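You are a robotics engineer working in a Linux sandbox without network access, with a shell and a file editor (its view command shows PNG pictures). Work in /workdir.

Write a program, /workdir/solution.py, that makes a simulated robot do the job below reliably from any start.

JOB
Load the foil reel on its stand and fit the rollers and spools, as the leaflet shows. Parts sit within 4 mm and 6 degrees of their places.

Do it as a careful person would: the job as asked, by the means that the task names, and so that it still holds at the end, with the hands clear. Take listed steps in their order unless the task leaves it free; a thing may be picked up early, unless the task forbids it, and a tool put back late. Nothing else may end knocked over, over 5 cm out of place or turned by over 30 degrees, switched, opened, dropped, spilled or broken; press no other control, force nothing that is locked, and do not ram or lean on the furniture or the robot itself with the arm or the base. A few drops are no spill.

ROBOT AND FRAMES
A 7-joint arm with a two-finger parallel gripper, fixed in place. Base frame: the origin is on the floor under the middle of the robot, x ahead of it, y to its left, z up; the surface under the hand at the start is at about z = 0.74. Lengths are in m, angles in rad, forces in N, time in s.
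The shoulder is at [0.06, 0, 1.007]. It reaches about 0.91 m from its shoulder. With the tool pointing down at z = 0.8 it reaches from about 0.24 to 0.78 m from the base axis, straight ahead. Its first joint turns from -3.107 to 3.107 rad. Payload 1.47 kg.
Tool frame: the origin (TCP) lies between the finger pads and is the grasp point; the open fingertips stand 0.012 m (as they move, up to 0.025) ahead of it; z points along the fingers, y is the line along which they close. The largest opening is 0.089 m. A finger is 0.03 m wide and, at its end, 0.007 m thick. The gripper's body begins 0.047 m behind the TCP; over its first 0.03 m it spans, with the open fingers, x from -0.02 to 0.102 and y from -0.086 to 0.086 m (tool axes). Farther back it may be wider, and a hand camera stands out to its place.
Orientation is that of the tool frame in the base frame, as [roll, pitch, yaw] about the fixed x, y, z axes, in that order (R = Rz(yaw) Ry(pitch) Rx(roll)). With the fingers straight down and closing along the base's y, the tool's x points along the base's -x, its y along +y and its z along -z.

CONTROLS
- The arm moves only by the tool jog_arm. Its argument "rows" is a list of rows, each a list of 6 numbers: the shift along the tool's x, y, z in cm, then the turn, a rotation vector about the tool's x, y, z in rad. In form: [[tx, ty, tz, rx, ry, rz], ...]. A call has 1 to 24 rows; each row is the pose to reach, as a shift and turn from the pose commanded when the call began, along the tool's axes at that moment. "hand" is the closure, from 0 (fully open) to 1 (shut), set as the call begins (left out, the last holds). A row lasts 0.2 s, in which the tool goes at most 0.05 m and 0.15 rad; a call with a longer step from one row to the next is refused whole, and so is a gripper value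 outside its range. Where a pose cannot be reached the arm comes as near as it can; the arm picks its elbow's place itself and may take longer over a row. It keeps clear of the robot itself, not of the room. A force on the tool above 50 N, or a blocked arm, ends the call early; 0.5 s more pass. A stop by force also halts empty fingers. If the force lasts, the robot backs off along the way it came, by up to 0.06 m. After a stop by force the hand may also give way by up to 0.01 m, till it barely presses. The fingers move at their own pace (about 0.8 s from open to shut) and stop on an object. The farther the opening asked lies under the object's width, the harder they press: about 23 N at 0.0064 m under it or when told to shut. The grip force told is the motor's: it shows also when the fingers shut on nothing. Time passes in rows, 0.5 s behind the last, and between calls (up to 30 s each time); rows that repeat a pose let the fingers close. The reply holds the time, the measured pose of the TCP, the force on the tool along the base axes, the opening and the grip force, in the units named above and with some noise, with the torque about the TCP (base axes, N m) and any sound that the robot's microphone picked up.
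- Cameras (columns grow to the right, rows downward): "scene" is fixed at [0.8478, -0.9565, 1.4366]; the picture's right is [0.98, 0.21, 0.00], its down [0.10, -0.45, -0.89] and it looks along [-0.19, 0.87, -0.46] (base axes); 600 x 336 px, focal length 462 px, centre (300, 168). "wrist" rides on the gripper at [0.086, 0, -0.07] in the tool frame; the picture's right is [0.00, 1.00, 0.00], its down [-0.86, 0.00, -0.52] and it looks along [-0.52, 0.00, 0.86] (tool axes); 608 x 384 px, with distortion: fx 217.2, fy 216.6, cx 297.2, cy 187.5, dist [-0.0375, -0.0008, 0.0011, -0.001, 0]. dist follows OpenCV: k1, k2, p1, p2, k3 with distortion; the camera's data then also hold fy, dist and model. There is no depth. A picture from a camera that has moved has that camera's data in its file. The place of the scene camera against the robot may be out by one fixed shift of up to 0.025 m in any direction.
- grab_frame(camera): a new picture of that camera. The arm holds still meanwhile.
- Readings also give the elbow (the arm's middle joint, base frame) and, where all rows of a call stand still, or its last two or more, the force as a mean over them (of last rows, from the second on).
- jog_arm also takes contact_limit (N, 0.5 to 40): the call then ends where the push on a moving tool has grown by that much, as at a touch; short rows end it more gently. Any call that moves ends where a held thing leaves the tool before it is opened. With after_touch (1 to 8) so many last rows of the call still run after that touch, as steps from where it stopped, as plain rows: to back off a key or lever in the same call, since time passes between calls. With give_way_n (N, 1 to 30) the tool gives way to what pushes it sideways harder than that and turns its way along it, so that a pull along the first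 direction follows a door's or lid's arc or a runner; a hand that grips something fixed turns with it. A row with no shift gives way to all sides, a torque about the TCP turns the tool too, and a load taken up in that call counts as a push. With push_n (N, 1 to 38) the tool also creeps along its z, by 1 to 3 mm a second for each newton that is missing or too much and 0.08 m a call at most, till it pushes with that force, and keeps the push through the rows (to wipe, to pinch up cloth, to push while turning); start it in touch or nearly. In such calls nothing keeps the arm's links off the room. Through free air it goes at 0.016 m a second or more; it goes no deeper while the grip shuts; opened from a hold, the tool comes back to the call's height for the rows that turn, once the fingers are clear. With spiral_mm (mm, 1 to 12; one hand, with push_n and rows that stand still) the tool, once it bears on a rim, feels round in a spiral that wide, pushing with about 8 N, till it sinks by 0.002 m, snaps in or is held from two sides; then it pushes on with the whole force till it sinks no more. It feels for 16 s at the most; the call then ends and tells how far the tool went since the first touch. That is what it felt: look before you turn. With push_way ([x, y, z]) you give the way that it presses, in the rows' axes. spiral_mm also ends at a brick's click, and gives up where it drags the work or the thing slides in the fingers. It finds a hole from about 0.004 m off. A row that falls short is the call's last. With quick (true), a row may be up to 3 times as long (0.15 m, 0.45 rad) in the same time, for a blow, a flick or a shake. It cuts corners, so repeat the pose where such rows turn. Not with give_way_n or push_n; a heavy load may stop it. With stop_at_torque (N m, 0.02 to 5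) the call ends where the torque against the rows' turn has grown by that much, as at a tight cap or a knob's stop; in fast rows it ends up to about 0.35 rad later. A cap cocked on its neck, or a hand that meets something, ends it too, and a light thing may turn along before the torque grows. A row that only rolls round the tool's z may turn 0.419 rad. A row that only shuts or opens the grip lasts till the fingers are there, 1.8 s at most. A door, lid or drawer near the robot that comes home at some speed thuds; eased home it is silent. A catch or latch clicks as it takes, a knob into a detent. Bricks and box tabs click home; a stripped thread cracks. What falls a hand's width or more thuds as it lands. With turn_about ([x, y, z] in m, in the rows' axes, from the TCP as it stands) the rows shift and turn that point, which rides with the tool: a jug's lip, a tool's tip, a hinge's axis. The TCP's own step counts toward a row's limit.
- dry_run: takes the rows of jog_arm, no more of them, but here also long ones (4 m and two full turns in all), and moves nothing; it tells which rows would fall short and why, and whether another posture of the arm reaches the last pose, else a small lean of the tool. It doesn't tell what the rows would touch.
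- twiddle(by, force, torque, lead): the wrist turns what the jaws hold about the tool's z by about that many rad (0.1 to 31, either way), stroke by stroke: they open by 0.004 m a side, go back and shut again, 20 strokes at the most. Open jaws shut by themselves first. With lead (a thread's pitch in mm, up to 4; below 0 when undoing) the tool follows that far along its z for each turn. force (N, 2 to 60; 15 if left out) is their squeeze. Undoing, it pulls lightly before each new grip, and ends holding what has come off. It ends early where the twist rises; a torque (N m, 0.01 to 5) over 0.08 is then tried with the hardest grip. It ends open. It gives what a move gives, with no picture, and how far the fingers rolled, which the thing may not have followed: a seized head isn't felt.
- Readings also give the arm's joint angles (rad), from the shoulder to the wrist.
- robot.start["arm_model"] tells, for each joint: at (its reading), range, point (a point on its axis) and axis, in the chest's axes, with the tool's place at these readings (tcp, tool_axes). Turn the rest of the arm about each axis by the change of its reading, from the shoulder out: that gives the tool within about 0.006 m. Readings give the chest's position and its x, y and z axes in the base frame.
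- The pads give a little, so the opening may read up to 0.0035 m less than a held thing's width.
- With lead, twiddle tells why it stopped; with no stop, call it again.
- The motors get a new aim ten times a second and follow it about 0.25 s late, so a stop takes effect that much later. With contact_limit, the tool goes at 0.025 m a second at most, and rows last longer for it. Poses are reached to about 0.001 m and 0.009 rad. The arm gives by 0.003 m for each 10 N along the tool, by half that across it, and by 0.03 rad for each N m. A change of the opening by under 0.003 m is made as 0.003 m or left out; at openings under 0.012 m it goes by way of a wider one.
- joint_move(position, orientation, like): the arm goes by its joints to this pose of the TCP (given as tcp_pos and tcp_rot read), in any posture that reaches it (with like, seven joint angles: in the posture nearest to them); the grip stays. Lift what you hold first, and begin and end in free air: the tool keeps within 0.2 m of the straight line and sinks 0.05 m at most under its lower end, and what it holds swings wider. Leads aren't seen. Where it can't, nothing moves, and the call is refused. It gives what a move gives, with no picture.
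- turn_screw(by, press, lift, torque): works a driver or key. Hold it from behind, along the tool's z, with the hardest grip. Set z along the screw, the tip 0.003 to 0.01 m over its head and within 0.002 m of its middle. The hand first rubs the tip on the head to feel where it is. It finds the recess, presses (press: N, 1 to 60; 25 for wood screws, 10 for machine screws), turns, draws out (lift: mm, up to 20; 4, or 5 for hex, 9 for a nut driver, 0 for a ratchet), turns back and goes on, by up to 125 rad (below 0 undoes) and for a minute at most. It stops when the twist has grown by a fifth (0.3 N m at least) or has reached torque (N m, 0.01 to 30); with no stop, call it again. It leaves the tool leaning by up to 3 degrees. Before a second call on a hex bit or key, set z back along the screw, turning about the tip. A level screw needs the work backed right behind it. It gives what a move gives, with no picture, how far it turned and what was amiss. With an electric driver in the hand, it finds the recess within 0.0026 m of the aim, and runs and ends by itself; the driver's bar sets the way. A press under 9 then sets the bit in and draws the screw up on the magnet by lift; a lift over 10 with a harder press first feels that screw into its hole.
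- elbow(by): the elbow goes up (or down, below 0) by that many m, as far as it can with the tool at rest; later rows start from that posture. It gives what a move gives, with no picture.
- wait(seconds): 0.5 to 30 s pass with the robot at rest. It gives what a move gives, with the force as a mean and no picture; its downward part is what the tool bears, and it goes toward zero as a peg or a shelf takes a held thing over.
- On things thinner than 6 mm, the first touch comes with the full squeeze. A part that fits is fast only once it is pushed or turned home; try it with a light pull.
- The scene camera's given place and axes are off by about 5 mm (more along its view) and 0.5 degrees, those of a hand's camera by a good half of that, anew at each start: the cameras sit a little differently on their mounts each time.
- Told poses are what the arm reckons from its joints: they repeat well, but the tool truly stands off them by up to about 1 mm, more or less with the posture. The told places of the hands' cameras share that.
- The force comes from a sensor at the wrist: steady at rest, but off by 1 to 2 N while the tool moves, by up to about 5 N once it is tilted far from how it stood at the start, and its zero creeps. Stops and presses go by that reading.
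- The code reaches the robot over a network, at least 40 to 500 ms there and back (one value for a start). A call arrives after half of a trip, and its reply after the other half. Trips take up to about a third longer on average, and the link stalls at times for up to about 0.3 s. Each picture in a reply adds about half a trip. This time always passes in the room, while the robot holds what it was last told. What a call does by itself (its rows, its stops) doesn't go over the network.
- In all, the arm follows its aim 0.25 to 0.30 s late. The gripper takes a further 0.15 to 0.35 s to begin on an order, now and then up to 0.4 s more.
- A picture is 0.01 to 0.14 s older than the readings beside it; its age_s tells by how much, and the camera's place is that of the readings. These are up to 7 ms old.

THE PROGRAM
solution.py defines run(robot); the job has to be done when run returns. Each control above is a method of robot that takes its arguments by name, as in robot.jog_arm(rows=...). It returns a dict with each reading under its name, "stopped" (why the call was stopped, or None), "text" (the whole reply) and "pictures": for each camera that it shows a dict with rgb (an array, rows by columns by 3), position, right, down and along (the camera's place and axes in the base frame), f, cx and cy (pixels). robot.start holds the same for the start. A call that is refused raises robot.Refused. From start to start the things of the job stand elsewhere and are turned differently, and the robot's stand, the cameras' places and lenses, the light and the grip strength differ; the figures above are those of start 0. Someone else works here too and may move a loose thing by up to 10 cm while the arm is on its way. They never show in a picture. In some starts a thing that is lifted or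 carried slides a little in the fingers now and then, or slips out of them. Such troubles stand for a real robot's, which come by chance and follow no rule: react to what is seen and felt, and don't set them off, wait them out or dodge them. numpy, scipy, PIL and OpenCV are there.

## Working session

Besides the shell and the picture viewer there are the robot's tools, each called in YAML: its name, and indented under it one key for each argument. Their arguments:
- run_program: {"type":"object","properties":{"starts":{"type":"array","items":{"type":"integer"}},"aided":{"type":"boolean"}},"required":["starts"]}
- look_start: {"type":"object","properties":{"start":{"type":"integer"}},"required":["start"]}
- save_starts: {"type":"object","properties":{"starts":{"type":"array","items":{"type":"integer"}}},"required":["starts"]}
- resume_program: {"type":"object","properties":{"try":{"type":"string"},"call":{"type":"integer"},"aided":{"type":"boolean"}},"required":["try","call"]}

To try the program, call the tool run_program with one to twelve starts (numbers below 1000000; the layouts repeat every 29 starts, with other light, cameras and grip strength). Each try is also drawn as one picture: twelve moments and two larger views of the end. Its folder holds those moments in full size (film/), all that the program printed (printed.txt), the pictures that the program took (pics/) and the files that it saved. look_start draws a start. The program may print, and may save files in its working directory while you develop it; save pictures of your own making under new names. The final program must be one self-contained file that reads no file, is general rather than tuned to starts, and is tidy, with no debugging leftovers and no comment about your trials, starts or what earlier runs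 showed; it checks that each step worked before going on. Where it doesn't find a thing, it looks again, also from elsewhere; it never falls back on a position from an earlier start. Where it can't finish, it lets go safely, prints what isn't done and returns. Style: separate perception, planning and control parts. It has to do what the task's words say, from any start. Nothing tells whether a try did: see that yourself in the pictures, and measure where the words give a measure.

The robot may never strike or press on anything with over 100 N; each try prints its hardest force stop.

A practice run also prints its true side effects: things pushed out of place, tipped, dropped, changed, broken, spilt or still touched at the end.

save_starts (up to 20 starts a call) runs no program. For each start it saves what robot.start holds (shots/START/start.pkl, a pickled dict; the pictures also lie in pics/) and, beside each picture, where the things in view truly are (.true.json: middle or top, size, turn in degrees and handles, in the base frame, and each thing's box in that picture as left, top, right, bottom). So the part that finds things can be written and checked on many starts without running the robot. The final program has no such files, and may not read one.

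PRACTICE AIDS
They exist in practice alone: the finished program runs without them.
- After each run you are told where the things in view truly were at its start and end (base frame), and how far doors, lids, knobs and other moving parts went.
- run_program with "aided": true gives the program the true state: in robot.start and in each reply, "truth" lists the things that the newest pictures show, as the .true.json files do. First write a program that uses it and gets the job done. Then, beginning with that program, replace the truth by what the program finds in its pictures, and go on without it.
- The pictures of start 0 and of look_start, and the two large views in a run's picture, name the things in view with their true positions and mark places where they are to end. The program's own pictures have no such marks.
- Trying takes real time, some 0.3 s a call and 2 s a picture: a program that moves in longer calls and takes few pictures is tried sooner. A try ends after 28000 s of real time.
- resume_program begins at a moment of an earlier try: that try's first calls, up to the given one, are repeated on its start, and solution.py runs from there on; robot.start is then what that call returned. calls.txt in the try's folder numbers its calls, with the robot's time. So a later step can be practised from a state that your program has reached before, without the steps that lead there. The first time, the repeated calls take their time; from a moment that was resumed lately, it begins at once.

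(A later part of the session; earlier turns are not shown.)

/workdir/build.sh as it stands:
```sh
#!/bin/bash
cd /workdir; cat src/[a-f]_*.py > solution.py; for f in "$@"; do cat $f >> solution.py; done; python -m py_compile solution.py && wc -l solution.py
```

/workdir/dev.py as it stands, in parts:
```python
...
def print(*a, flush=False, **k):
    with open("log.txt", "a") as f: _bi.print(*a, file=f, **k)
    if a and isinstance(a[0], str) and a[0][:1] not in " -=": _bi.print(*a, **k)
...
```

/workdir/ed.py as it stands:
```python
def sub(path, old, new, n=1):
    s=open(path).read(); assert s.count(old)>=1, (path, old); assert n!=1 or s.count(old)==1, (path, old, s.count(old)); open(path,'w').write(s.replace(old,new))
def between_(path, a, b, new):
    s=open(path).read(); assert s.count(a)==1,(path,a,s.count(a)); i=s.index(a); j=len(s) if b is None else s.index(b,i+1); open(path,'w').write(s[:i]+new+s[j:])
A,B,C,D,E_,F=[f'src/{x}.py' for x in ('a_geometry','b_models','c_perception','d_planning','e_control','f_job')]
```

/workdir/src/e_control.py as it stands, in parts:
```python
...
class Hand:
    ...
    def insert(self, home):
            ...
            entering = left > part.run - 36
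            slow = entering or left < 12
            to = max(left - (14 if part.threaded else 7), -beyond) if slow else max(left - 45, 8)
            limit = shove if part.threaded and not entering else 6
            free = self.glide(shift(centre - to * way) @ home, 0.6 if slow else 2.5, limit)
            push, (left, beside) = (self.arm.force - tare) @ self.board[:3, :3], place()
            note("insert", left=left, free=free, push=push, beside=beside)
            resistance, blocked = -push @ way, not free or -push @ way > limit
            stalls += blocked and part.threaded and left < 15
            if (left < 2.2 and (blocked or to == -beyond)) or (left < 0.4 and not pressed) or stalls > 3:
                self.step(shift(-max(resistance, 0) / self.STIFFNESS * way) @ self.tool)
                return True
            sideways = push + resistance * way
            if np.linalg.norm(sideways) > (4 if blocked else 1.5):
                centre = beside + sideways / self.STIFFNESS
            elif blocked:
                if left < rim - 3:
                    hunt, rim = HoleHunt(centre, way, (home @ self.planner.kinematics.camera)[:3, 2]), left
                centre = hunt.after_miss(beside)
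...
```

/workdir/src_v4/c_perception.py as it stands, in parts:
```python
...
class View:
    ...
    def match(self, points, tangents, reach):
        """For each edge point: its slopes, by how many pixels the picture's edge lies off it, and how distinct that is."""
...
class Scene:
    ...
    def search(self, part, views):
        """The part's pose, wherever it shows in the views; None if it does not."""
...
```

```bash
cd /workdir; grep -v "register\|trace" runs/023_start126/log.txt | sed -n 1,110p | cut -c1-200; echo /workdir/runs/020_start138/state240.pkl > resume.txt
```

```text
-- call 208 t=554: lock pin
  view 33 t=562
  view 34 t=570
    settle at=[440.48  -1.33   5.    -0.57   0.75   0.34] merit=0.63
    check lock pin at=[440.47  -1.31   5.    -0.57   0.75   0.34] d=[-0.01  0.02  0.  ] agree=0.52
== lock pin 1.2s NONE
== lock pin 0.4s NONE
== lock pin 4.1s G2.2 w54.6M [-6.47 -0.33 19.66  0.09 -0.99 -0.07] take z[ 0.19  0.45 -0.87] x[0.75 0.5  0.42] c0.6 leave z[ 0.11  0.01 -0.99] x[0.64 0.77 0.08] c0.4
    opening 70.6 -> 70.1 F=0.1
  view 35 t=591
    check lock pin at=[440.35  -1.59   4.97  -0.59   0.73   0.34] d=[-0.12 -0.28 -0.03] agree=0.53
    check lock pin at=[440.39  -1.56   5.13  -0.58   0.73   0.35] d=[0.05 0.03 0.16] agree=0.48
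    opening 0.0 -> 54.5 F=21.2
    gripped opening=54.5 force=[-0.2 -1.2 -0.6] q=[ 0.03  1.13  0.02  1.02  0.32  0.55 -0.09]
    STOP stopped in row 12: the force on the tool changed by as much as was ask [0.7, -0.5, 0.0]
    opening 63.6 -> 63.1 F=0.0
-- call 234 t=628: lock pin
  view 36 t=632
  view 37 t=640
    check edge spool at=[211.35  61.39  14.55  -0.02  -0.02   1.  ] d=[ 0.13  0.28 -0.45] agree=0.74
    settle at=[162.88 -18.92   9.    -0.71   0.71   0.  ] merit=0.67
    check lock pin at=[162.87 -18.83   8.93  -0.71   0.7    0.  ] d=[-0.02  0.09 -0.07] agree=0.51
== lock pin 0.4s G0.7 w18.0 [-25.75   0.    18.5   -1.     0.     0.  ] take z[-0.  0. -1.] x[ 0.71 -0.7  -0.  ] c0.7 leave z[-0.87  0.5  -0.  ] x[-0.  0.  1.] c1.2
    opening 34.0 -> 34.3 F=0.0
  view 38 t=650
    check lock pin at=[162.2  -19.21   8.88  -0.73   0.69   0.01] d=[-0.67 -0.38 -0.05] agree=0.73
    check lock pin at=[162.39 -19.21   9.15  -0.73   0.69   0.02] d=[0.19 0.   0.28] agree=0.51
    opening 0.0 -> 18.0 F=20.7
    gripped opening=18.0 force=[ 0.3 -0.5  0. ] q=[ 0.36  0.74 -0.    1.53  0.03  0.86  1.88]
  view 39 t=690
    fit_held firm=0.7 loose=0.76 slide=[-1.49 -0.25  2.  ]
    held d=[-1.03  0.19 -0.61 -0.    1.42 -0.88] agree=0.76 t=0.06
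    insert left=26.2 free=True push=[ 0.42  0.   -0.  ] beside=[0.63 0.58 0.  ]
    insert left=19.71 free=True push=[0.85 2.54 1.1 ] beside=[-0.66  0.02  0.  ]
    insert left=12.31 free=True push=[ 0.42  0.   -0.2 ] beside=[-0.39  0.17  0.  ]
    insert left=5.41 free=True push=[ 2.54  0.   -0.41] beside=[-0.05  0.53  0.  ]
    insert left=0.71 free=True push=[2.48 1.48 2.  ] beside=[-0.63  0.68  0.  ]
    opening 27.0 -> 26.4 F=0.1
  view 40 t=717
    check lock pin at=[ 63.48  80.86 105.06  -0.     0.    -1.  ] d=[-0.31 -0.23 -0.73] agree=0.75
    confirm errors=[0.06 1.16 0.22] seated=True
-- call 273 t=717: guide roller
  view 41 t=728
    check guide roller at=[-329.98 -119.4    10.6     1.      0.     -0.  ] d=[ 0.2   0.   -0.02] agree=0.81
    check guide roller at=[-330.13  -54.06   10.52    1.      0.     -0.  ] d=[-0.18  0.32  0.04] agree=0.78
== guide roller 0.7s G2.0 w22.0 [ 0.    0.   22.46 -1.    0.    0.  ] take z[-0. -0. -1.] x[-1. -0.  0.] c0.2 leave z[ 0.    0.77 -0.64] x[-1.  0. -0.] c1.1
    opening 38.0 -> 37.7 F=0.1
  view 42 t=738
    check guide roller at=[-330.39  -54.72   10.7     1.     -0.      0.01] d=[-0.26 -0.67  0.18] agree=0.75
    check guide roller at=[-330.25  -54.65   11.17    1.      0.     -0.  ] d=[0.15 0.08 0.47] agree=0.74
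    opening 0.0 -> 22.1 F=21.3
    gripped opening=22.1 force=[ 0.6 -0.3 -0.1] q=[ 1.21  0.68  0.    1.61  0.    0.85 -1.14]
  view 43 t=765
    fit_held firm=0.62 loose=0.62 slide=[ 0.57 -1.17 -0.06]
    held d=[ 0.44 -1.17  0.4  -0.   -1.03 -0.11] agree=0.62 t=0.09
    insert left=19.02 free=True push=[ 0.   -0.14 -0.1 ] beside=[-0.32 -0.38  0.  ]
    insert left=12.62 free=True push=[ 0.21 -0.07  0.2 ] beside=[-0.24  0.54  0.  ]
    insert left=6.12 free=True push=[0.77 3.04 1.3 ] beside=[0.47 0.26 0.  ]
    insert left=-0.48 free=True push=[-0.14 -0.71  2.8 ] beside=[0.4  0.33 0.  ]
    opening 31.0 -> 31.2 F=0.0
  view 44 t=788
    check guide roller at=[-30.52  -9.57  39.56   1.     0.01  -0.  ] d=[ 0.58 -0.09  0.55] agree=0.47
    confirm errors=[-0.04  1.01  0.43] seated=True
-- call 304 t=788: guide roller
  view 45 t=800
    check guide roller at=[-329.88 -119.46   10.65    1.     -0.      0.  ] d=[ 0.29 -0.06  0.03] agree=0.77
== guide roller 0.4s G2.0 w22.0 [ 0.    0.   22.46  1.    0.    0.  ] take z[ 0. -0. -1.] x[ 1. -0.  0.] c0.2 leave z[ 0.  0. -1.] x[1. 0. 0.] c0.1
    opening 38.0 -> 37.9 F=0.0
  view 46 t=804
    check guide roller at=[-329.59 -119.83   10.57    1.     -0.     -0.  ] d=[ 0.29 -0.37 -0.08] agree=0.65
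    check guide roller at=[-329.51 -119.75   11.02    1.      0.      0.  ] d=[0.08 0.08 0.45] agree=0.69
    opening 0.0 -> 22.1 F=20.8
    gripped opening=22.1 force=[ 1.1 -1.  -0.2] q=[ 1.25  0.51  0.01  1.91 -0.01  0.73  2.05]
  view 47 t=827
    fit_held firm=0.69 loose=0.69 slide=[-0.53  0.31  0.34]
    held d=[-0.35  0.31 -0.31  0.    0.21  0.05] agree=0.69 t=0.09
    insert left=18.66 free=True push=[0.07 0.07 0.1 ] beside=[-0.41  0.02  0.  ]
    insert left=12.36 free=True push=[ 0.35 -0.07 -0.  ] beside=[ 0.3  -0.11  0.  ]
    insert left=5.16 free=True push=[ 0.07  0.35 -0.1 ] beside=[0.02 0.04 0.  ]
    STOP stopped in row 11: the force on the tool changed by as much as was ask [0.9, -0.5, -0.2]
    insert left=1.16 free=False push=[ 0.   -0.43  1.8 ] beside=[ 0.37 -0.03  0.  ]
    opening 31.0 -> 31.2 F=0.0
  view 48 t=851
    check guide roller at=[-30.38 -54.33  40.71   1.    -0.    -0.01] d=[ 0.77  0.44 -0.05] agree=0.64
    confirm errors=[1.11 1.25 0.4 ] seated=True
-- call 334 t=851: edge spool
  view 49 t=858
  view 50 t=866
    check edge spool at=[210.95  61.56  14.53   0.    -0.02   1.  ] d=[-0.27  0.45 -0.47] agree=0.66
    settle at=[216.13 -95.28  15.    -0.    -0.     1.  ] merit=0.67
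    check edge spool at=[216.12 -95.2   14.77  -0.    -0.     1.  ] d=[-0.01  0.07 -0.23] agree=0.71
== edge spool 0.4s G1.6 w25.8 [ 0.    0.   14.86 -0.    0.   -1.  ] take z[ 0.  0. -1.] x[0.93 0.37 0.  ] c0.1 leave z[-0. -0. -1.] x[ 0.17  0.98 -0.  ] c0.1
    opening 41.8 -> 42.0 F=0.1
  view 51 t=871
    check edge spool at=[216.28 -94.93  14.71  -0.02  -0.     1.  ] d=[ 0.16  0.27 -0.06] agree=0.65
    check edge spool at=[216.14 -94.99  14.49  -0.01  -0.01   1.  ] d=[-0.14 -0.06 -0.22] agree=0.71
    opening 0.0 -> 25.2 F=21.4
    gripped opening=25.2 force=[ 0.4 -0.8 -0.3] q=[ 0.26  0.62  0.    1.74 -0.    0.77  0.67]
  view 52 t=895
    fit_held firm=0.58 loose=0.6 slide=[-0.86  0.17  1.28]
    held d=[-0.67  0.06 -0.51  0.24 -1.52  0.  ] agree=0.6 t=0.05
    insert left=34.76 free=True push=[-0.07 -0.21 -0.2 ] beside=[0.13 0.18 0.  ]
    insert left=27.56 free=True push=[ 0.07 -0.07 -0.4 ] beside=[-0.  -0.1  0. ]
    insert left=19.86 free=True push=[-0.28  0.28 -0.3 ] beside=[0.   0.33 0.  ]
    insert left=13.66 free=True push=[-0.21  0.07 -0.4 ] beside=[-0.06  0.12  0.  ]
    insert left=6.66 free=True push=[ 0.14 -0.28  0.1 ] beside=[ 0.02 -0.23  0.  ]
    STOP stopped in row 9: the force on the tool changed by as much as was aske [0.8, -0.8, -0.2]
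    insert left=4.86 free=False push=[ 0.21 -0.21 -0.2 ] beside=[ 0.09 -0.3   0.  ]
    STOP stopped in row 11: the force on the tool changed by as much as was ask [-3.4, -2.3, 0.7]
    insert left=4.96 free=False push=[-1.84 -3.68  0.3 ] beside=[ 0.37 -0.02  0.  ]
```

resume_program:
  try: "runs/020_start138"
  call: 240

```text
start 138: the program ran to its end; ended at 1368 s after 284 calls; force stops 0; side effects: none; picture: runs/024_start138/film.png
truly, at the start (base frame, m): cork brake disc middle [0.27, 0.364, 0.782], turned 45.0 degrees; core cone middle [0.371, 0.506, 0.806], turned 99.0 degrees; core cone middle [0.661, -0.004, 0.806], turned 171.0 degrees; narrow foil reel middle [0.278, 0.596, 0.812], turned 45.0 degrees; brass collar middle [0.583, 0.053, 0.771], turned 45.0 degrees; lock pin middle [0.687, 0.105, 0.761], turned -63.0 degrees; guide roller middle [0.202, 0.499, 0.763], turned -135.0 degrees; edge spool middle [0.706, 0.267, 0.767], turned -32.0 degrees; guide roller middle [0.156, 0.453, 0.763], turned -135.0 degrees; edge spool middle [0.727, -0.055, 0.767], turned -74.0 degrees; reel stand middle [0.467, 0.325, 0.816], turned -45.0 degrees; reel parts board middle [0.474, 0.304, 0.759], turned -45.0 degrees
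truly, at the end (base frame, m): cork brake disc middle [0.452, 0.439, 0.846], turned 45.0 degrees; core cone middle [0.48, 0.411, 0.846], turned -135.0 degrees; core cone middle [0.535, 0.356, 0.846], turned 40.0 degrees; narrow foil reel middle [0.508, 0.384, 0.845], turned -127.0 degrees; brass collar middle [0.566, 0.325, 0.847], turned 45.0 degrees; lock pin middle [0.576, 0.315, 0.857], turned -21.0 degrees; guide roller middle [0.444, 0.32, 0.792], turned 45.0 degrees; edge spool middle [0.426, 0.218, 0.779], turned -147.0 degrees; guide roller middle [0.413, 0.288, 0.792], turned -135.0 degrees; edge spool middle [0.343, 0.301, 0.779], turned -4.0 degrees; reel stand middle [0.467, 0.326, 0.816], turned -45.0 degrees; reel parts board middle [0.474, 0.304, 0.759], turned -45.0 degrees; reel stand leaflet middle [0.84, 0.419, 0.873], turned -51.0 degrees
All parts are in their places.
```

```bash
cd /workdir; grep -v "register\|trace\|STOP" runs/023_start126/log.txt | sed -n 104,160p | cut -c1-200; echo ======; grep -v "register\|trace" runs/024_start138/log.txt | sed -n 1,60p | cut -c1-200
```

```text
    insert left=6.66 free=True push=[ 0.14 -0.28  0.1 ] beside=[ 0.02 -0.23  0.  ]
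    insert left=4.86 free=False push=[ 0.21 -0.21 -0.2 ] beside=[ 0.09 -0.3   0.  ]
    insert left=4.96 free=False push=[-1.84 -3.68  0.3 ] beside=[ 0.37 -0.02  0.  ]
    insert left=9.56 free=False push=[-1.06 -2.48  0.6 ] beside=[0.3  0.19 0.  ]
    insert left=13.96 free=False push=[-0.14 -5.09  0.9 ] beside=[0.29 0.47 0.  ]
    insert left=18.36 free=False push=[ 0.07 -0.64 -0.5 ] beside=[0.22 0.68 0.  ]
    insert left=17.75 free=True push=[1.27 1.27 3.3 ] beside=[-0.28 -1.09  0.  ]
    insert left=10.46 free=True push=[1.06 2.19 2.1 ] beside=[ 0.16 -0.8   0.  ]
    insert left=4.76 free=False push=[ 1.06  2.76 -0.6 ] beside=[ 0.3  -0.65  0.  ]
    insert left=4.96 free=True push=[2.26 4.39 1.4 ] beside=[-0.12 -0.8   0.  ]
    insert left=4.76 free=False push=[ 0.14  0.28 -0.7 ] beside=[-0.12 -0.8   0.  ]
    insert left=4.76 free=False push=[ 2.12 -1.84  0.2 ] beside=[-0.05 -0.02  0.  ]
    insert left=8.16 free=False push=[ 2.13 -6.93  1.8 ] beside=[-0.2  -0.02  0.  ]
    insert left=7.16 free=True push=[ 0.85 -0.85  0.  ] beside=[-0.13  0.05  0.  ]
    insert left=0.36 free=True push=[ 0.21  0.5  -0.5 ] beside=[ 0.02 -0.51  0.  ]
    opening 34.8 -> 34.3 F=0.0
  view 53 t=998
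    check edge spool at=[-89.94 -95.37  26.58   0.02   0.     1.  ] d=[ 0.12  0.11 -0.98] agree=0.62
    confirm errors=[-0.42  0.4   1.31] seated=True
-- call 408 t=998: edge spool
  view 54 t=1006
  view 55 t=1014
    settle at=[210.96  61.    15.    -0.    -0.     1.  ] merit=0.68
    check edge spool at=[210.98  60.95  14.78  -0.    -0.     1.  ] d=[ 0.01 -0.05 -0.22] agree=0.72
== edge spool 0.4s G1.7 w25.8 [ 7.    0.   14.86 -0.    0.   -1.  ] take z[ 0.  0. -1.] x[0.41 0.91 0.  ] c0.2 leave z[ 0. -0. -1.] x[-0.5   0.87 -0.  ] c0.1
    opening 41.8 -> 41.3 F=0.0
  view 56 t=1021
    check edge spool at=[210.65  61.45  14.74  -0.02  -0.     1.  ] d=[-0.33  0.5  -0.04] agree=0.6
    check edge spool at=[211.11  61.06  14.54  -0.02  -0.     1.  ] d=[ 0.46 -0.39 -0.2 ] agree=0.65
    opening 0.0 -> 25.2 F=20.5
    gripped opening=25.2 force=[ 0.5 -1.4  0.1] q=[ 0.4   1.22 -0.03  0.66  0.    1.25  0.01]
  view 57 t=1044
    fit_held firm=0.53 loose=0.53 slide=[-0.55  0.05  3.05]
    held d=[ 0.04 -0.37 -0.05  0.    1.08  0.  ] agree=0.22 t=9.19
    insert left=34.55 free=True push=[0.42 0.14 0.1 ] beside=[0.43 0.59 0.  ]
    insert left=27.25 free=True push=[0.5  0.92 0.5 ] beside=[0.34 0.25 0.  ]
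    insert left=20.55 free=True push=[2.55 1.98 1.  ] beside=[ 0.4 -0.1  0. ]
    insert left=13.65 free=True push=[1.13 0.42 1.  ] beside=[ 0.39 -0.09  0.  ]
    insert left=5.75 free=True push=[0.57 0.14 0.3 ] beside=[ 0.8  -0.08  0.  ]
    insert left=4.85 free=False push=[0.42 0.14 0.3 ] beside=[ 0.44 -0.3   0.  ]
    insert left=8.05 free=False push=[-0.56 -2.83  0.8 ] beside=[ 0.38 -0.23  0.  ]
    insert left=11.15 free=False push=[-0.2  -6.58  1.99] beside=[0.53 0.19 0.  ]
    insert left=16.55 free=False push=[ 0.28 -0.14  0.6 ] beside=[0.18 0.54 0.  ]
    insert left=17.35 free=False push=[-1.69 -1.98  0.8 ] beside=[0.82 0.75 0.  ]
    insert left=21.85 free=False push=[-1.56  1.7  -0.1 ] beside=[2.1  0.04 0.  ]
    insert left=21.05 free=True push=[3.33 1.34 1.7 ] beside=[ 2.1  -0.24  0.  ]
    insert left=15.85 free=True push=[ 1.5  -1.77  5.2 ] beside=[1.24 0.19 0.  ]
    insert left=8.45 free=True push=[-1.26 -0.15  4.8 ] beside=[ 1.09 -0.09  0.  ]
    insert left=-0.75 free=True push=[-1.98  1.69  2.21] beside=[ 1.   -0.43  0.  ]
    opening 34.8 -> 34.8 F=0.0
  view 58 t=1132
    check edge spool at=[ 27.6  -95.69  26.14  -0.    -0.     1.  ] d=[-0.47 -0.19 -0.1 ] agree=0.72
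    confirm errors=[-0.86  0.85  0.25] seated=True
  view 59 t=1137
    swing [ 0.76  0.08  0.    2.15 -0.29  0.52 -1.57] [ 0.59  0.08  0.17  2.15 -0.32  0.53 -1.55] [ 0.52  0.12  0.12  0.   -0.02  0.01]
    swing [ 0.76  0.08  0.    2.15 -0.29  0.52 -1.57] [ 0.58  0.08  0.17  2.15 -0.32  0.53 -1.55] [ 0.19 -0.3   0.26  0.03 -0.06  0.11]
  view 60 t=1144
======
-- call 240 t=678: foil reel
  view 40 t=682
  view 41 t=686
  view 42 t=693
  view 43 t=696
    check foil reel at=[-26.33  80.19  91.27   1.     0.    -0.1 ] d=[-0.16 -0.26 -0.03] agree=0.68
== foil reel 0.5s G1.1 w25.8 [32.37 57.28 35.3  -0.74 -0.25 -0.62] take z[-0.68  0.48 -0.55] x[-0.71 -0.62  0.34] c13.0 leave z[-0.62 -0.29 -0.73] x[-0.74 -0.08  0.67] c6.5
    opening 29.8 -> 28.8 F=0.1
  view 44 t=716
    check foil reel at=[-26.2   79.82  91.33   1.     0.    -0.1 ] d=[ 0.13 -0.36  0.06] agree=0.62
    check foil reel at=[-26.27  79.99  91.35   1.     0.    -0.1 ] d=[-0.06  0.17  0.02] agree=0.65
    opening 0.0 -> 24.4 F=22.6
    gripped opening=24.4 force=[ 1.2 -2.4  2.2] q=[0.14 0.59 0.18 1.94 1.21 0.96 2.75]
    insert left=1.09 free=True push=[ 5.37 -0.57 -1.62] beside=[ 0.   -1.3  -0.34]
    opening 29.8 -> 30.0 F=0.0
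  view 45 t=741
    check foil reel at=[-31.98  79.92  93.34   1.     0.01  -0.  ] d=[-0.78  0.35 -1.39] agree=0.66
    confirm errors=[0.32 1.7  0.31] seated=True
-- call 267 t=741: core cone
  view 46 t=752
    check brass collar at=[ 255.18 -100.19   18.15    1.      0.01    0.01] d=[ 0.22 -0.52 -0.65] agree=0.54
    check core cone at=[350.69 -87.3   53.81  -1.     0.02  -0.  ] d=[ 0.32 -2.11 -0.09] agree=0.65
== core cone 1.4s G1.2 w36.0 [-32.5    0.    17.76  -1.     0.     0.  ] take z[ 0. -0. -1.] x[ 1.   -0.02  0.  ] c0.2 leave z[-0.  0. -1.] x[ 1.  0. -0.] c0.2
    opening 52.0 -> 52.0 F=0.0
  view 47 t=762
    check core cone at=[350.48 -87.33  53.92  -1.     0.02  -0.  ] d=[-0.21 -0.04  0.11] agree=0.7
    check core cone at=[350.54 -87.35  53.94  -1.     0.02  -0.  ] d=[ 0.06 -0.02  0.02] agree=0.67
    opening 0.0 -> 36.0 F=22.9
    gripped opening=36.0 force=[ 0.7 -0.4  2.8] q=[-0.06  0.67  0.03  1.52 -0.02  0.95  0.76]
  view 48 t=784
    fit_held firm=0.49 loose=0.54 slide=[-0.24 -0.46 -0.66]
    held d=[-0.07 -0.21  0.13  0.    0.48 -0.09] agree=0.11 t=26.54
    insert left=107.11 free=True push=[ 0.14 -0.   -0.1 ] beside=[0.   0.59 0.52]
    insert left=93.17 free=True push=[ 0.35 -0.35 -0.  ] beside=[ 0.   -0.14  0.03]
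    insert left=78.89 free=True push=[ 0.21 -0.64  0.2 ] beside=[ 0.   -0.24 -0.15]
    insert left=36.04 free=True push=[ 2.76  0.49 -1.  ] beside=[ 0.   -0.83 -0.32]
    insert left=6.91 free=True push=[ 2.75 -1.63 -0.5 ] beside=[0.   0.1  0.51]
    insert left=-0.31 free=True push=[ 6.36 -1.15  0.2 ] beside=[ 0.   -0.16  0.41]
    opening 45.0 -> 45.2 F=0.1
  view 49 t=850
    check core cone at=[ 6.79 80.46 94.92 -1.   -0.01  0.  ] d=[ 0.89  0.39 -0.48] agree=0.55
    confirm errors=[0.59 0.18 0.34] seated=True
-- call 297 t=850: brass collar
  view 50 t=862
    check lock pin at=[316.85  25.55   7.17  -0.76   0.64  -0.14] d=[-1.52  1.01  0.17] agree=0.48
    check brass collar at=[ 254.07 -100.35   18.71    1.     -0.01    0.  ] d=[-0.9  -0.68 -0.09] agree=0.6
== brass collar 1.8s G0.5 w38.0 [ 0.    0.   17.58 -0.97  0.   -0.26] take z[-0.25  0.   -0.97] x[-0.97  0.01  0.25] c0.3 leave z[-0.26 -0.17 -0.95] x[-0.97  0.04  0.25] c1.5
    opening 54.0 -> 54.4 F=0.1
  view 51 t=874
    check brass collar at=[254.95 -99.88  18.73   1.     0.     0.01] d=[0.88 0.47 0.02] agree=0.52
    check brass collar at=[254.71 -99.88  18.6    1.    -0.     0.01] d=[-0.24 -0.   -0.13] agree=0.52
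    opening 0.0 -> 36.8 F=22.7
    gripped opening=36.8 force=[-0.5 -1.6  0.5] q=[-0.01  0.56  0.04  1.8   0.2   0.97 -2.45]
  view 52 t=898
    fit_held firm=0.58 loose=0.62 slide=[-0.22  0.22  1.16]
    held d=[-0.16  0.2  -0.11 -0.01 -0.56  0.03] agree=0.62 t=0.08
    insert left=33.78 free=True push=[ 0.07 -0.35  0.3 ] beside=[ 0.   -0.25 -0.36]
    insert left=19.36 free=True push=[-0.   -0.14 -0.1 ] beside=[ 0.    0.08 -0.02]
    insert left=5.78 free=True push=[-0.07 -0.21  0.3 ] beside=[0.   0.55 0.13]
    insert left=0.05 free=True push=[ 5.88  3.87 -0.82] beside=[ 0.   -0.21  0.55]
```

```bash
cd /workdir; cat > t14.py <<'E'
import sys,glob,re
for run in sorted(glob.glob(sys.argv[1])):
    cur=None; out=[]
    try: lines=open(run+'/log.txt').read().splitlines()
    except: continue
    for l in lines:
        m=re.match(r'-- call \d+ t=\d+: (.*)',l)
        if m: cur=[m.group(1).split()[-1],0,[]]; out.append(cur)
        m=re.search(r'insert left=(\S+) free=(\w+)',l)
        if m and cur:
            cur[1]+=1
            if m.group(2)=='False': cur[2].append(round(float(m.group(1))))
    print(run[5:],' '.join(f'{k}:{n}{b if b else ""}'.replace(', ',',') for k,n,b in out))
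E
python t14.py 'runs/01[89]*'; python t14.py 'runs/02*'
```

```text
018_start87 disc:8 cone:8 reel:5 cone:6 collar:8[17,14,13] pin:8[23,24] roller:4 roller:4 spool:8[32] spool:0 spool:8[33]
018_start89 disc:8 cone:8 reel:5 cone:6 collar:4 pin:5 roller:5[10] roller:4 spool:6[0] spool:8[5]
018_start91 disc:8 cone:8 reel:5 cone:6 collar:4 pin:5 roller:0 roller:4[0] roller:4[1] spool:9[6,5,1] spool:6
019_start111 disc:8 cone:8 reel:5 cone:6 collar:8[14,14,14] pin:6 roller:4 roller:4 spool:0 spool:0 spool:0 spool:8[34,1] spool:0 spool:0 spool:7
019_start114 disc:12[182,182,182,171] cone:8 reel:5 cone:6 collar:4 pin:0 pin:5 roller:4 roller:5 spool:8[4] spool:12[5,6,5,7]
019_start115 disc:8 cone:8 reel:5 cone:6 collar:5[16] pin:0 pin:7[26,1] roller:4 roller:4[0] spool:6 spool:6
019_start97 disc:8 cone:8 reel:0 reel:5 cone:6 collar:6[15,15] pin:0 pin:0 pin:0 pin:0 pin:0 pin:0 pin:0 pin:0 pin:0 pin:0
020_start122 disc:8 cone:8 reel:0 reel:5 cone:6 collar:4 pin:0 pin:0 pin:0 pin:0 pin:0 pin:5 roller:0 roller:4 roller:4 spool:0 spool:6 spool:8[4]
020_start125 disc:8 cone:8 reel:5 cone:6 collar:4 pin:0 pin:5 roller:4 roller:4[1] spool:8[33] spool:11[33,5,5,5]
020_start126 disc:8 cone:8 reel:5 cone:6 collar:4 pin:0 pin:0 pin:0 pin:0 pin:0 pin:0 pin:0 pin:0 pin:0 pin:0
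020_start128 disc:8 cone:8 reel:5 cone:6 collar:4 pin:0 pin:0 pin:0 pin:0 pin:0 pin:0 pin:0 pin:0 pin:0 pin:0
020_start129 disc:8 cone:8 reel:5 cone:6 collar:5[14] pin:0 pin:0 pin:0 pin:0 pin:0 pin:0 pin:17[24,24,24,24,24,24] roller:4 roller:4[1] spool:0 spool:7[1] spool:0 spool:8[5]
020_start138 disc:8 cone:0 cone:0 cone:0 cone:8 reel:5 reel:8 reel:12 reel:9
021_start128 pin:0 pin:5 roller:4 roller:4 spool:8[5] spool:6
022_start126 pin:0 pin:0 pin:7[24] roller:4 roller:4 spool:6 spool:6
023_start126 pin:0 pin:5 roller:4 roller:4[1] spool:19[5,5,10,14,18,5,5,5,8] spool:15[5,8,11,17,17,22]
024_start138 reel:1 cone:6 collar:4 pin:12[2,2] roller:4 roller:4 spool:6 spool:6
```

```bash
cd /workdir; cat > e1.py <<'E'
from ed import *
sub(E_,'''            stalls += blocked and part.threaded and left < 15
            if (left < 2.2 and (blocked or to == -beyond)) or (left < 0.4 and not pressed) or stalls > 3:
''','''            stalls += blocked and left < 15
            near = 2.2 if part.threaded else 6.5  # a part that goes downwards slides the last bit by itself
            if (blocked and left < near) or (left < 2.2 and to == -beyond) or (left < 0.4 and not pressed) or (stalls > 3 and part.threaded):
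''')
E
python e1.py; ./build.sh dev.py
```

```text
2310 solution.py
```

run_program:
  starts: [146,148,150,152,153,156,159,160,161,162,163,164]

```text
start 146: the program ran to its end; ended at 934 s after 374 calls; force stops 0; side effects: none; picture: runs/025_start146/film.png
truly, at the start (base frame, m): cork brake disc middle [0.341, 0.434, 0.782], turned 45.0 degrees; core cone middle [0.442, 0.576, 0.806], turned 100.0 degrees; core cone middle [0.732, 0.067, 0.806], turned 170.0 degrees; narrow foil reel middle [0.348, 0.666, 0.812], turned 45.0 degrees; brass collar middle [0.654, 0.124, 0.771], turned 45.0 degrees; lock pin middle [0.678, 0.248, 0.761], turned -162.0 degrees; guide roller middle [0.273, 0.57, 0.763], turned -135.0 degrees; edge spool middle [0.865, 0.226, 0.767], turned -77.0 degrees; guide roller middle [0.227, 0.524, 0.763], turned -135.0 degrees; edge spool middle [0.711, 0.309, 0.767], turned -20.0 degrees; reel parts board middle [0.544, 0.375, 0.759], turned -45.0 degrees; reel stand middle [0.537, 0.396, 0.816], turned -45.0 degrees
truly, at the end (base frame, m): cork brake disc middle [0.522, 0.51, 0.847], turned 45.0 degrees; core cone middle [0.551, 0.482, 0.847], turned 45.0 degrees; core cone middle [0.605, 0.427, 0.847], turned -135.0 degrees; narrow foil reel middle [0.578, 0.454, 0.846], turned 44.0 degrees; brass collar middle [0.637, 0.396, 0.847], turned 45.0 degrees; lock pin middle [0.646, 0.387, 0.857], turned -36.0 degrees; guide roller middle [0.515, 0.391, 0.792], turned 45.0 degrees; edge spool middle [0.496, 0.289, 0.779], turned -50.0 degrees; guide roller middle [0.483, 0.359, 0.792], turned -135.0 degrees; edge spool middle [0.414, 0.372, 0.779], turned -30.0 degrees; reel stand middle [0.537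, 0.396, 0.816], turned -45.0 degrees; reel parts board middle [0.544, 0.375, 0.759], turned -45.0 degrees; reel stand leaflet middle [0.903, 0.521, 0.873], turned -25.0 degrees
lock pin: it is not where it was.
All parts are in their places.

start 148: the program ran to its end; ended at 794 s after 385 calls; force stops 0; side effects: none; picture: runs/025_start148/film.png
truly, at the start (base frame, m): cork brake disc middle [0.2, 0.364, 0.782], turned 45.0 degrees; core cone middle [0.3, 0.506, 0.806], turned 101.0 degrees; core cone middle [0.591, -0.004, 0.806], turned 169.0 degrees; narrow foil reel middle [0.207, 0.596, 0.812], turned 45.0 degrees; brass collar middle [0.513, 0.053, 0.771], turned 45.0 degrees; lock pin middle [0.754, 0.091, 0.761], turned -100.0 degrees; guide roller middle [0.131, 0.499, 0.763], turned -135.0 degrees; edge spool middle [0.515, 0.163, 0.767], turned -133.0 degrees; guide roller middle [0.085, 0.453, 0.763], turned -135.0 degrees; edge spool middle [0.482, 0.095, 0.767], turned -136.0 degrees; reel stand middle [0.396, 0.325, 0.816], turned -45.0 degrees; reel parts board middle [0.403, 0.304, 0.759], turned -45.0 degrees
truly, at the end (base frame, m): cork brake disc middle [0.381, 0.439, 0.846], turned 45.0 degrees; core cone middle [0.41, 0.411, 0.846], turned 40.0 degrees; core cone middle [0.464, 0.356, 0.846], turned -132.0 degrees; narrow foil reel middle [0.437, 0.383, 0.845], turned 44.0 degrees; brass collar middle [0.496, 0.325, 0.847], turned 45.0 degrees; lock pin middle [0.505, 0.315, 0.857], turned -132.0 degrees; guide roller middle [0.373, 0.319, 0.792], turned 45.0 degrees; edge spool middle [0.272, 0.301, 0.779], turned -77.0 degrees; guide roller middle [0.343, 0.287, 0.792], turned -135.0 degrees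; edge spool middle [0.355, 0.218, 0.779], turned -77.0 degrees; reel stand middle [0.396, 0.325, 0.816], turned -45.0 degrees; reel parts board middle [0.403, 0.304, 0.759], turned -45.0 degrees; reel stand leaflet middle [0.772, 0.356, 0.873], turned -42.0 degrees
All parts are in their places.

start 150: the program ran to its end; ended at 899 s after 413 calls; force stops 0; side effects: none; picture: runs/025_start150/film.png
truly, at the start (base frame, m): cork brake disc middle [0.341, 0.434, 0.782], turned 45.0 degrees; core cone middle [0.442, 0.576, 0.806], turned 101.0 degrees; core cone middle [0.732, 0.067, 0.806], turned 169.0 degrees; narrow foil reel middle [0.348, 0.666, 0.812], turned 45.0 degrees; brass collar middle [0.654, 0.124, 0.771], turned 45.0 degrees; lock pin middle [0.766, 0.01, 0.761], turned 4.0 degrees; guide roller middle [0.273, 0.57, 0.763], turned -135.0 degrees; edge spool middle [0.722, 0.214, 0.767], turned 53.0 degrees; guide roller middle [0.227, 0.524, 0.763], turned -135.0 degrees; edge spool middle [0.885, 0.188, 0.767], turned -166.0 degrees
truly, at the end (base frame, m): cork brake disc middle [0.522, 0.51, 0.846], turned 45.0 degrees; core cone middle [0.551, 0.481, 0.846], turned 44.0 degrees; core cone middle [0.605, 0.427, 0.846], turned -135.0 degrees; narrow foil reel middle [0.578, 0.454, 0.846], turned 45.0 degrees; brass collar middle [0.637, 0.395, 0.847], turned 45.0 degrees; lock pin middle [0.646, 0.386, 0.857], turned -153.0 degrees; guide roller middle [0.515, 0.389, 0.792], turned 45.0 degrees; edge spool middle [0.414, 0.371, 0.779], turned 85.0 degrees; guide roller middle [0.483, 0.358, 0.792], turned 45.0 degrees; edge spool middle [0.497, 0.288, 0.779], turned -142.0 degrees; reel stand middle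 [0.537, 0.396, 0.816], turned -45.0 degrees; reel parts board middle [0.544, 0.375, 0.759], turned -45.0 degrees; reel stand leaflet middle [0.873, 0.482, 0.873], turned -49.0 degrees
foil reel: it slipped out of the fingers.
edge spool: it is not where it was.
All parts are in their places.

start 152: the program ran to its end; ended at 853 s after 391 calls; force stops 0; side effects: none; picture: runs/025_start152/film.png
truly, at the start (base frame, m): cork brake disc middle [0.341, 0.364, 0.782], turned 45.0 degrees; core cone middle [0.442, 0.506, 0.806], turned 100.0 degrees; core cone middle [0.732, -0.004, 0.806], turned 170.0 degrees; narrow foil reel middle [0.348, 0.596, 0.812], turned 45.0 degrees; brass collar middle [0.654, 0.053, 0.771], turned 45.0 degrees; lock pin middle [0.691, 0.221, 0.761], turned 138.0 degrees; guide roller middle [0.273, 0.499, 0.763], turned -135.0 degrees; edge spool middle [0.777, 0.101, 0.767], turned 102.0 degrees; guide roller middle [0.227, 0.453, 0.763], turned -135.0 degrees; edge spool middle [0.853, 0.184, 0.767], turned -51.0 degrees; reel stand middle [0.537, 0.325, 0.816], turned -45.0 degrees
truly, at the end (base frame, m): cork brake disc middle [0.523, 0.439, 0.847], turned 45.0 degrees; core cone middle [0.551, 0.41, 0.847], turned -135.0 degrees; core cone middle [0.606, 0.356, 0.847], turned 45.0 degrees; narrow foil reel middle [0.578, 0.383, 0.846], turned -135.0 degrees; brass collar middle [0.637, 0.324, 0.847], turned 45.0 degrees; lock pin middle [0.646, 0.315, 0.857], turned 177.0 degrees; guide roller middle [0.515, 0.319, 0.792], turned 45.0 degrees; edge spool middle [0.496, 0.218, 0.779], turned 101.0 degrees; guide roller middle [0.483, 0.288, 0.792], turned -135.0 degrees; edge spool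 middle [0.413, 0.3, 0.779], turned -27.0 degrees; reel stand middle [0.537, 0.325, 0.816], turned -45.0 degrees; reel parts board middle [0.544, 0.304, 0.759], turned -45.0 degrees; reel stand leaflet middle [0.934, 0.398, 0.873], turned -55.0 degrees
edge spool: it is not where it seemed to be.
All parts are in their places.

start 153: the program ran to its end; ended at 1339 s after 657 calls; force stops 0; side effects: none; picture: runs/025_start153/film.png
truly, at the start (base frame, m): cork brake disc middle [0.341, 0.364, 0.782], turned 45.0 degrees; core cone middle [0.442, 0.506, 0.806], turned 101.0 degrees; core cone middle [0.732, -0.004, 0.806], turned 169.0 degrees; narrow foil reel middle [0.348, 0.596, 0.812], turned 45.0 degrees; brass collar middle [0.654, 0.053, 0.771], turned 45.0 degrees; lock pin middle [0.723, 0.168, 0.761], turned -54.0 degrees; guide roller middle [0.273, 0.499, 0.763], turned -135.0 degrees; edge spool middle [0.848, 0.005, 0.767], turned -31.0 degrees; guide roller middle [0.227, 0.453, 0.763], turned -135.0 degrees; edge spool middle [0.636, 0.131, 0.767], turned -30.0 degrees; reel stand middle [0.537, 0.325, 0.816], turned -45.0 degrees; reel parts board middle [0.544, 0.304, 0.759], turned -45.0 degrees
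truly, at the end (base frame, m): core cone middle [0.606, 0.356, 0.846], turned -28.0 degrees; narrow foil reel middle [0.578, 0.384, 0.845], turned 46.0 degrees; brass collar middle [0.637, 0.325, 0.847], turned 45.0 degrees; guide roller middle [0.515, 0.32, 0.792], turned 45.0 degrees; edge spool middle [0.698, 0.213, 0.767], turned 37.0 degrees; guide roller middle [0.484, 0.287, 0.792], turned -135.0 degrees; edge spool middle [0.636, 0.131, 0.767], turned -30.0 degrees; reel parts board middle [0.544, 0.304, 0.759], turned -45.0 degrees; reel stand middle [0.537, 0.326, 0.816], turned -45.0 degrees; reel stand leaflet middle [0.896, 0.432, 0.873], turned -39.0 degrees
lock pin: it is not where it was.
edge spool: it would not go in.
DEV ABORT

start 156: the program ran to its end; ended at 1271 s after 521 calls; force stops 0; side effects: none; picture: runs/025_start156/film.png
truly, at the start (base frame, m): cork brake disc middle [0.306, 0.328, 0.782], turned 45.0 degrees; core cone middle [0.406, 0.47, 0.806], turned 100.0 degrees; core cone middle [0.697, -0.039, 0.806], turned 170.0 degrees; narrow foil reel middle [0.313, 0.56, 0.812], turned 45.0 degrees; brass collar middle [0.619, 0.018, 0.771], turned 45.0 degrees; lock pin middle [0.791, 0.196, 0.761], turned 179.0 degrees; guide roller middle [0.237, 0.464, 0.763], turned -135.0 degrees; edge spool middle [0.841, 0.071, 0.767], turned 105.0 degrees; guide roller middle [0.191, 0.418, 0.763], turned -135.0 degrees; edge spool middle [0.738, -0.11, 0.767], turned -137.0 degrees; reel stand middle [0.502, 0.29, 0.816], turned -45.0 degrees; reel parts board middle [0.509, 0.269, 0.759], turned -45.0 degrees
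truly, at the end (base frame, m): cork brake disc middle [0.487, 0.404, 0.847], turned 45.0 degrees; core cone middle [0.516, 0.375, 0.846], turned -96.0 degrees; core cone middle [0.57, 0.321, 0.846], turned -36.0 degrees; narrow foil reel middle [0.543, 0.348, 0.846], turned 45.0 degrees; brass collar middle [0.602, 0.289, 0.847], turned 45.0 degrees; lock pin middle [0.611, 0.28, 0.857], turned -156.0 degrees; guide roller middle [0.479, 0.285, 0.792], turned 45.0 degrees; edge spool middle [0.378, 0.265, 0.779], turned 14.0 degrees; guide roller middle [0.448, 0.253, 0.792], turned -135.0 degrees; edge spool middle [0.461, 0.182, 0.779], turned 12.0 degrees; reel stand middle [0.502, 0.29, 0.816], turned -45.0 degrees; reel parts board middle [0.509, 0.269, 0.759], turned -45.0 degrees; reel stand leaflet middle [0.82, 0.377, 0.873], turned -42.0 degrees
foil reel: the arm was stopped on its way.
foil reel: there is no free way there.
foil reel: there is no free way there.
edge spool: it does not show in the hand as it should.
All parts are in their places.

start 159: the program ran to its end; ended at 941 s after 421 calls; force stops 0; side effects: none; picture: runs/025_start159/film.png
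truly, at the start (base frame, m): cork brake disc middle [0.306, 0.328, 0.782], turned 45.0 degrees; core cone middle [0.406, 0.47, 0.806], turned 101.0 degrees; core cone middle [0.697, -0.039, 0.806], turned 169.0 degrees; narrow foil reel middle [0.313, 0.56, 0.812], turned 45.0 degrees; brass collar middle [0.619, 0.018, 0.771], turned 45.0 degrees; lock pin middle [0.769, 0.212, 0.761], turned 102.0 degrees; guide roller middle [0.237, 0.464, 0.763], turned -135.0 degrees; edge spool middle [0.803, -0.09, 0.752], turned -134.0 degrees; guide roller middle [0.191, 0.418, 0.763], turned -135.0 degrees; edge spool middle [0.591, 0.071, 0.767], turned -133.0 degrees; reel parts board middle [0.509, 0.269, 0.759], turned -45.0 degrees; reel stand middle [0.502, 0.29, 0.816], turned -45.0 degrees
truly, at the end (base frame, m): cork brake disc middle [0.487, 0.404, 0.847], turned 45.0 degrees; core cone middle [0.516, 0.375, 0.846], turned -5.0 degrees; core cone middle [0.57, 0.321, 0.846], turned -85.0 degrees; narrow foil reel middle [0.543, 0.348, 0.845], turned -109.0 degrees; brass collar middle [0.602, 0.289, 0.847], turned 45.0 degrees; lock pin middle [0.611, 0.28, 0.857], turned 171.0 degrees; guide roller middle [0.48, 0.283, 0.792], turned 45.0 degrees; edge spool middle [0.461, 0.183, 0.779], turned 127.0 degrees; guide roller middle [0.448, 0.253, 0.792], turned -135.0 degrees; edge spool middle [0.378, 0.265, 0.779], turned -78.0 degrees; reel stand middle [0.502, 0.29, 0.816], turned -45.0 degrees; reel parts board middle [0.509, 0.269, 0.759], turned -45.0 degrees; reel stand leaflet middle [0.826, 0.375, 0.873], turned -45.0 degrees
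All parts are in their places.

start 160: the program ran to its end; ended at 1146 s after 470 calls; force stops 0; side effects: none; picture: runs/025_start160/film.png
truly, at the start (base frame, m): cork brake disc middle [0.341, 0.364, 0.782], turned 45.0 degrees; core cone middle [0.442, 0.506, 0.806], turned 100.0 degrees; core cone middle [0.732, -0.004, 0.806], turned 170.0 degrees; narrow foil reel middle [0.348, 0.596, 0.812], turned 45.0 degrees; brass collar middle [0.654, 0.053, 0.771], turned 45.0 degrees; lock pin middle [0.831, 0.111, 0.761], turned 155.0 degrees; guide roller middle [0.273, 0.499, 0.763], turned -135.0 degrees; edge spool middle [0.651, 0.11, 0.767], turned 111.0 degrees; guide roller middle [0.227, 0.453, 0.763], turned -135.0 degrees; edge spool middle [0.672, 0.206, 0.767], turned -62.0 degrees
truly, at the end (base frame, m): cork brake disc middle [0.523, 0.44, 0.847], turned -135.0 degrees; core cone middle [0.551, 0.411, 0.847], turned 45.0 degrees; core cone middle [0.606, 0.357, 0.846], turned -168.0 degrees; narrow foil reel middle [0.579, 0.384, 0.846], turned 44.0 degrees; brass collar middle [0.637, 0.325, 0.847], turned 45.0 degrees; lock pin middle [0.646, 0.317, 0.857], turned -178.0 degrees; guide roller middle [0.516, 0.32, 0.792], turned 45.0 degrees; edge spool middle [0.414, 0.302, 0.779], turned 78.0 degrees; guide roller middle [0.484, 0.289, 0.792], turned -135.0 degrees; edge spool middle [0.496, 0.219, 0.779], turned -162.0 degrees; reel stand middle [0.537, 0.326, 0.816], turned -45.0 degrees; reel parts board middle [0.544, 0.304, 0.759], turned -45.0 degrees; reel stand leaflet middle [0.913, 0.365, 0.873], turned -39.0 degrees
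guide roller: it slipped out of the fingers.
All parts are in their places.

start 161: the program ran to its end; ended at 805 s after 373 calls; force stops 0; side effects: none; picture: runs/025_start161/film.png
truly, at the start (base frame, m): cork brake disc middle [0.341, 0.293, 0.782], turned 45.0 degrees; core cone middle [0.442, 0.435, 0.806], turned 101.0 degrees; core cone middle [0.732, -0.075, 0.806], turned 169.0 degrees; narrow foil reel middle [0.348, 0.525, 0.812], turned 45.0 degrees; brass collar middle [0.654, -0.018, 0.771], turned 45.0 degrees; lock pin middle [0.717, 0.16, 0.761], turned 108.0 degrees; guide roller middle [0.273, 0.428, 0.763], turned -135.0 degrees; edge spool middle [0.811, 0.129, 0.767], turned 139.0 degrees; guide roller middle [0.227, 0.382, 0.763], turned -135.0 degrees; edge spool middle [0.745, 0.037, 0.767], turned -139.0 degrees
truly, at the end (base frame, m): cork brake disc middle [0.522, 0.368, 0.847], turned 45.0 degrees; core cone middle [0.551, 0.34, 0.846], turned -9.0 degrees; core cone middle [0.606, 0.285, 0.846], turned 16.0 degrees; narrow foil reel middle [0.578, 0.313, 0.845], turned -75.0 degrees; brass collar middle [0.637, 0.254, 0.847], turned 45.0 degrees; lock pin middle [0.646, 0.245, 0.857], turned 179.0 degrees; guide roller middle [0.516, 0.247, 0.792], turned 45.0 degrees; edge spool middle [0.414, 0.23, 0.779], turned 64.0 degrees; guide roller middle [0.483, 0.217, 0.792], turned -135.0 degrees; edge spool middle [0.496, 0.147, 0.779], turned -51.0 degrees; reel stand middle [0.537, 0.255, 0.816], turned -45.0 degrees; reel parts board middle [0.544, 0.233, 0.759], turned -45.0 degrees; reel stand leaflet middle [0.866, 0.349, 0.873], turned -45.0 degrees
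All parts are in their places.

start 162: the program ran to its end; ended at 879 s after 420 calls; force stops 0; side effects: none; picture: runs/025_start162/film.png
truly, at the start (base frame, m): cork brake disc middle [0.27, 0.364, 0.782], turned 45.0 degrees; core cone middle [0.371, 0.506, 0.806], turned 100.0 degrees; core cone middle [0.661, -0.004, 0.806], turned 170.0 degrees; narrow foil reel middle [0.278, 0.596, 0.812], turned 45.0 degrees; brass collar middle [0.583, 0.053, 0.771], turned 45.0 degrees; lock pin middle [0.686, 0.092, 0.761], turned -15.0 degrees; guide roller middle [0.202, 0.499, 0.763], turned -135.0 degrees; edge spool middle [0.745, 0.151, 0.767], turned 90.0 degrees; guide roller middle [0.156, 0.453, 0.763], turned -135.0 degrees; edge spool middle [0.791, 0.037, 0.767], turned -16.0 degrees; reel parts board middle [0.474, 0.304, 0.759], turned -45.0 degrees; reel stand middle [0.467, 0.325, 0.816], turned -45.0 degrees
truly, at the end (base frame, m): cork brake disc middle [0.451, 0.439, 0.846], turned 45.0 degrees; core cone middle [0.48, 0.411, 0.847], turned 45.0 degrees; core cone middle [0.535, 0.356, 0.847], turned -135.0 degrees; narrow foil reel middle [0.507, 0.383, 0.846], turned 45.0 degrees; brass collar middle [0.566, 0.325, 0.847], turned 45.0 degrees; lock pin middle [0.576, 0.316, 0.857], turned -131.0 degrees; guide roller middle [0.444, 0.32, 0.792], turned 45.0 degrees; edge spool middle [0.426, 0.218, 0.779], turned 17.0 degrees; guide roller middle [0.412, 0.289, 0.792], turned -135.0 degrees; edge spool middle [0.343, 0.3, 0.779], turned -172.0 degrees; reel stand middle [0.467, 0.326, 0.816], turned -45.0 degrees; reel parts board middle [0.474, 0.304, 0.759], turned -45.0 degrees; reel stand leaflet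 middle [0.824, 0.379, 0.873], turned -42.0 degrees
edge spool: it slipped out of the fingers.
edge spool: it is not where it was.
All parts are in their places.

start 163: the program ran to its end; ended at 855 s after 398 calls; force stops 0; side effects: none; picture: runs/025_start163/film.png
truly, at the start (base frame, m): cork brake disc middle [0.235, 0.328, 0.782], turned 45.0 degrees; core cone middle [0.336, 0.47, 0.806], turned 100.0 degrees; core cone middle [0.626, -0.039, 0.806], turned 170.0 degrees; narrow foil reel middle [0.242, 0.56, 0.812], turned 45.0 degrees; brass collar middle [0.548, 0.018, 0.771], turned 45.0 degrees; lock pin middle [0.722, 0.2, 0.761], turned -28.0 degrees; guide roller middle [0.167, 0.464, 0.763], turned -135.0 degrees; edge spool middle [0.625, 0.198, 0.767], turned 117.0 degrees; guide roller middle [0.121, 0.418, 0.763], turned -135.0 degrees; edge spool middle [0.852, 0.039, 0.755], turned 94.0 degrees; reel stand middle [0.431, 0.29, 0.816], turned -45.0 degrees
truly, at the end (base frame, m): cork brake disc middle [0.416, 0.404, 0.846], turned 45.0 degrees; core cone middle [0.445, 0.375, 0.846], turned 44.0 degrees; core cone middle [0.499, 0.321, 0.846], turned -136.0 degrees; narrow foil reel middle [0.472, 0.348, 0.845], turned 44.0 degrees; brass collar middle [0.531, 0.289, 0.847], turned 45.0 degrees; lock pin middle [0.54, 0.28, 0.857], turned -134.0 degrees; guide roller middle [0.408, 0.284, 0.792], turned 45.0 degrees; edge spool middle [0.391, 0.183, 0.779], turned 153.0 degrees; guide roller middle [0.377, 0.253, 0.792], turned -135.0 degrees; edge spool middle [0.307, 0.265, 0.779], turned -32.0 degrees; reel stand middle [0.431, 0.29, 0.816], turned -45.0 degrees; reel parts board middle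 [0.438, 0.269, 0.759], turned -45.0 degrees; reel stand leaflet middle [0.787, 0.368, 0.873], turned -36.0 degrees
All parts are in their places.

start 164: the program ran to its end; ended at 999 s after 441 calls; force stops 0; side effects: none; picture: runs/025_start164/film.png
truly, at the start (base frame, m): cork brake disc middle [0.306, 0.399, 0.782], turned 45.0 degrees; core cone middle [0.406, 0.541, 0.806], turned 99.0 degrees; core cone middle [0.697, 0.032, 0.806], turned 171.0 degrees; narrow foil reel middle [0.313, 0.631, 0.812], turned 45.0 degrees; brass collar middle [0.619, 0.088, 0.771], turned 45.0 degrees; lock pin middle [0.656, 0.184, 0.761], turned 176.0 degrees; guide roller middle [0.237, 0.534, 0.763], turned -135.0 degrees; edge spool middle [0.848, 0.135, 0.767], turned -82.0 degrees; guide roller middle [0.191, 0.488, 0.763], turned -135.0 degrees; edge spool middle [0.582, 0.189, 0.767], turned 56.0 degrees; reel stand middle [0.502, 0.361, 0.816], turned -45.0 degrees; reel parts board middle [0.509, 0.339, 0.759], turned -45.0 degrees
truly, at the end (base frame, m): cork brake disc middle [0.487, 0.474, 0.847], turned 45.0 degrees; core cone middle [0.516, 0.446, 0.847], turned 45.0 degrees; core cone middle [0.57, 0.391, 0.847], turned -136.0 degrees; narrow foil reel middle [0.543, 0.419, 0.846], turned -134.0 degrees; brass collar middle [0.602, 0.36, 0.847], turned 45.0 degrees; lock pin middle [0.611, 0.351, 0.857], turned 171.0 degrees; guide roller middle [0.48, 0.355, 0.792], turned 45.0 degrees; edge spool middle [0.378, 0.336, 0.779], turned -125.0 degrees; guide roller middle [0.448, 0.323, 0.792], turned -135.0 degrees; edge spool middle [0.461, 0.253, 0.779], turned 89.0 degrees; reel stand middle [0.502, 0.361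, 0.816], turned -45.0 degrees; reel parts board middle [0.509, 0.339, 0.759], turned -45.0 degrees; reel stand leaflet middle [0.903, 0.418, 0.873], turned -54.0 degrees
core cone: it slipped out of the fingers.
guide roller: it is not where it was.
All parts are in their places.
```

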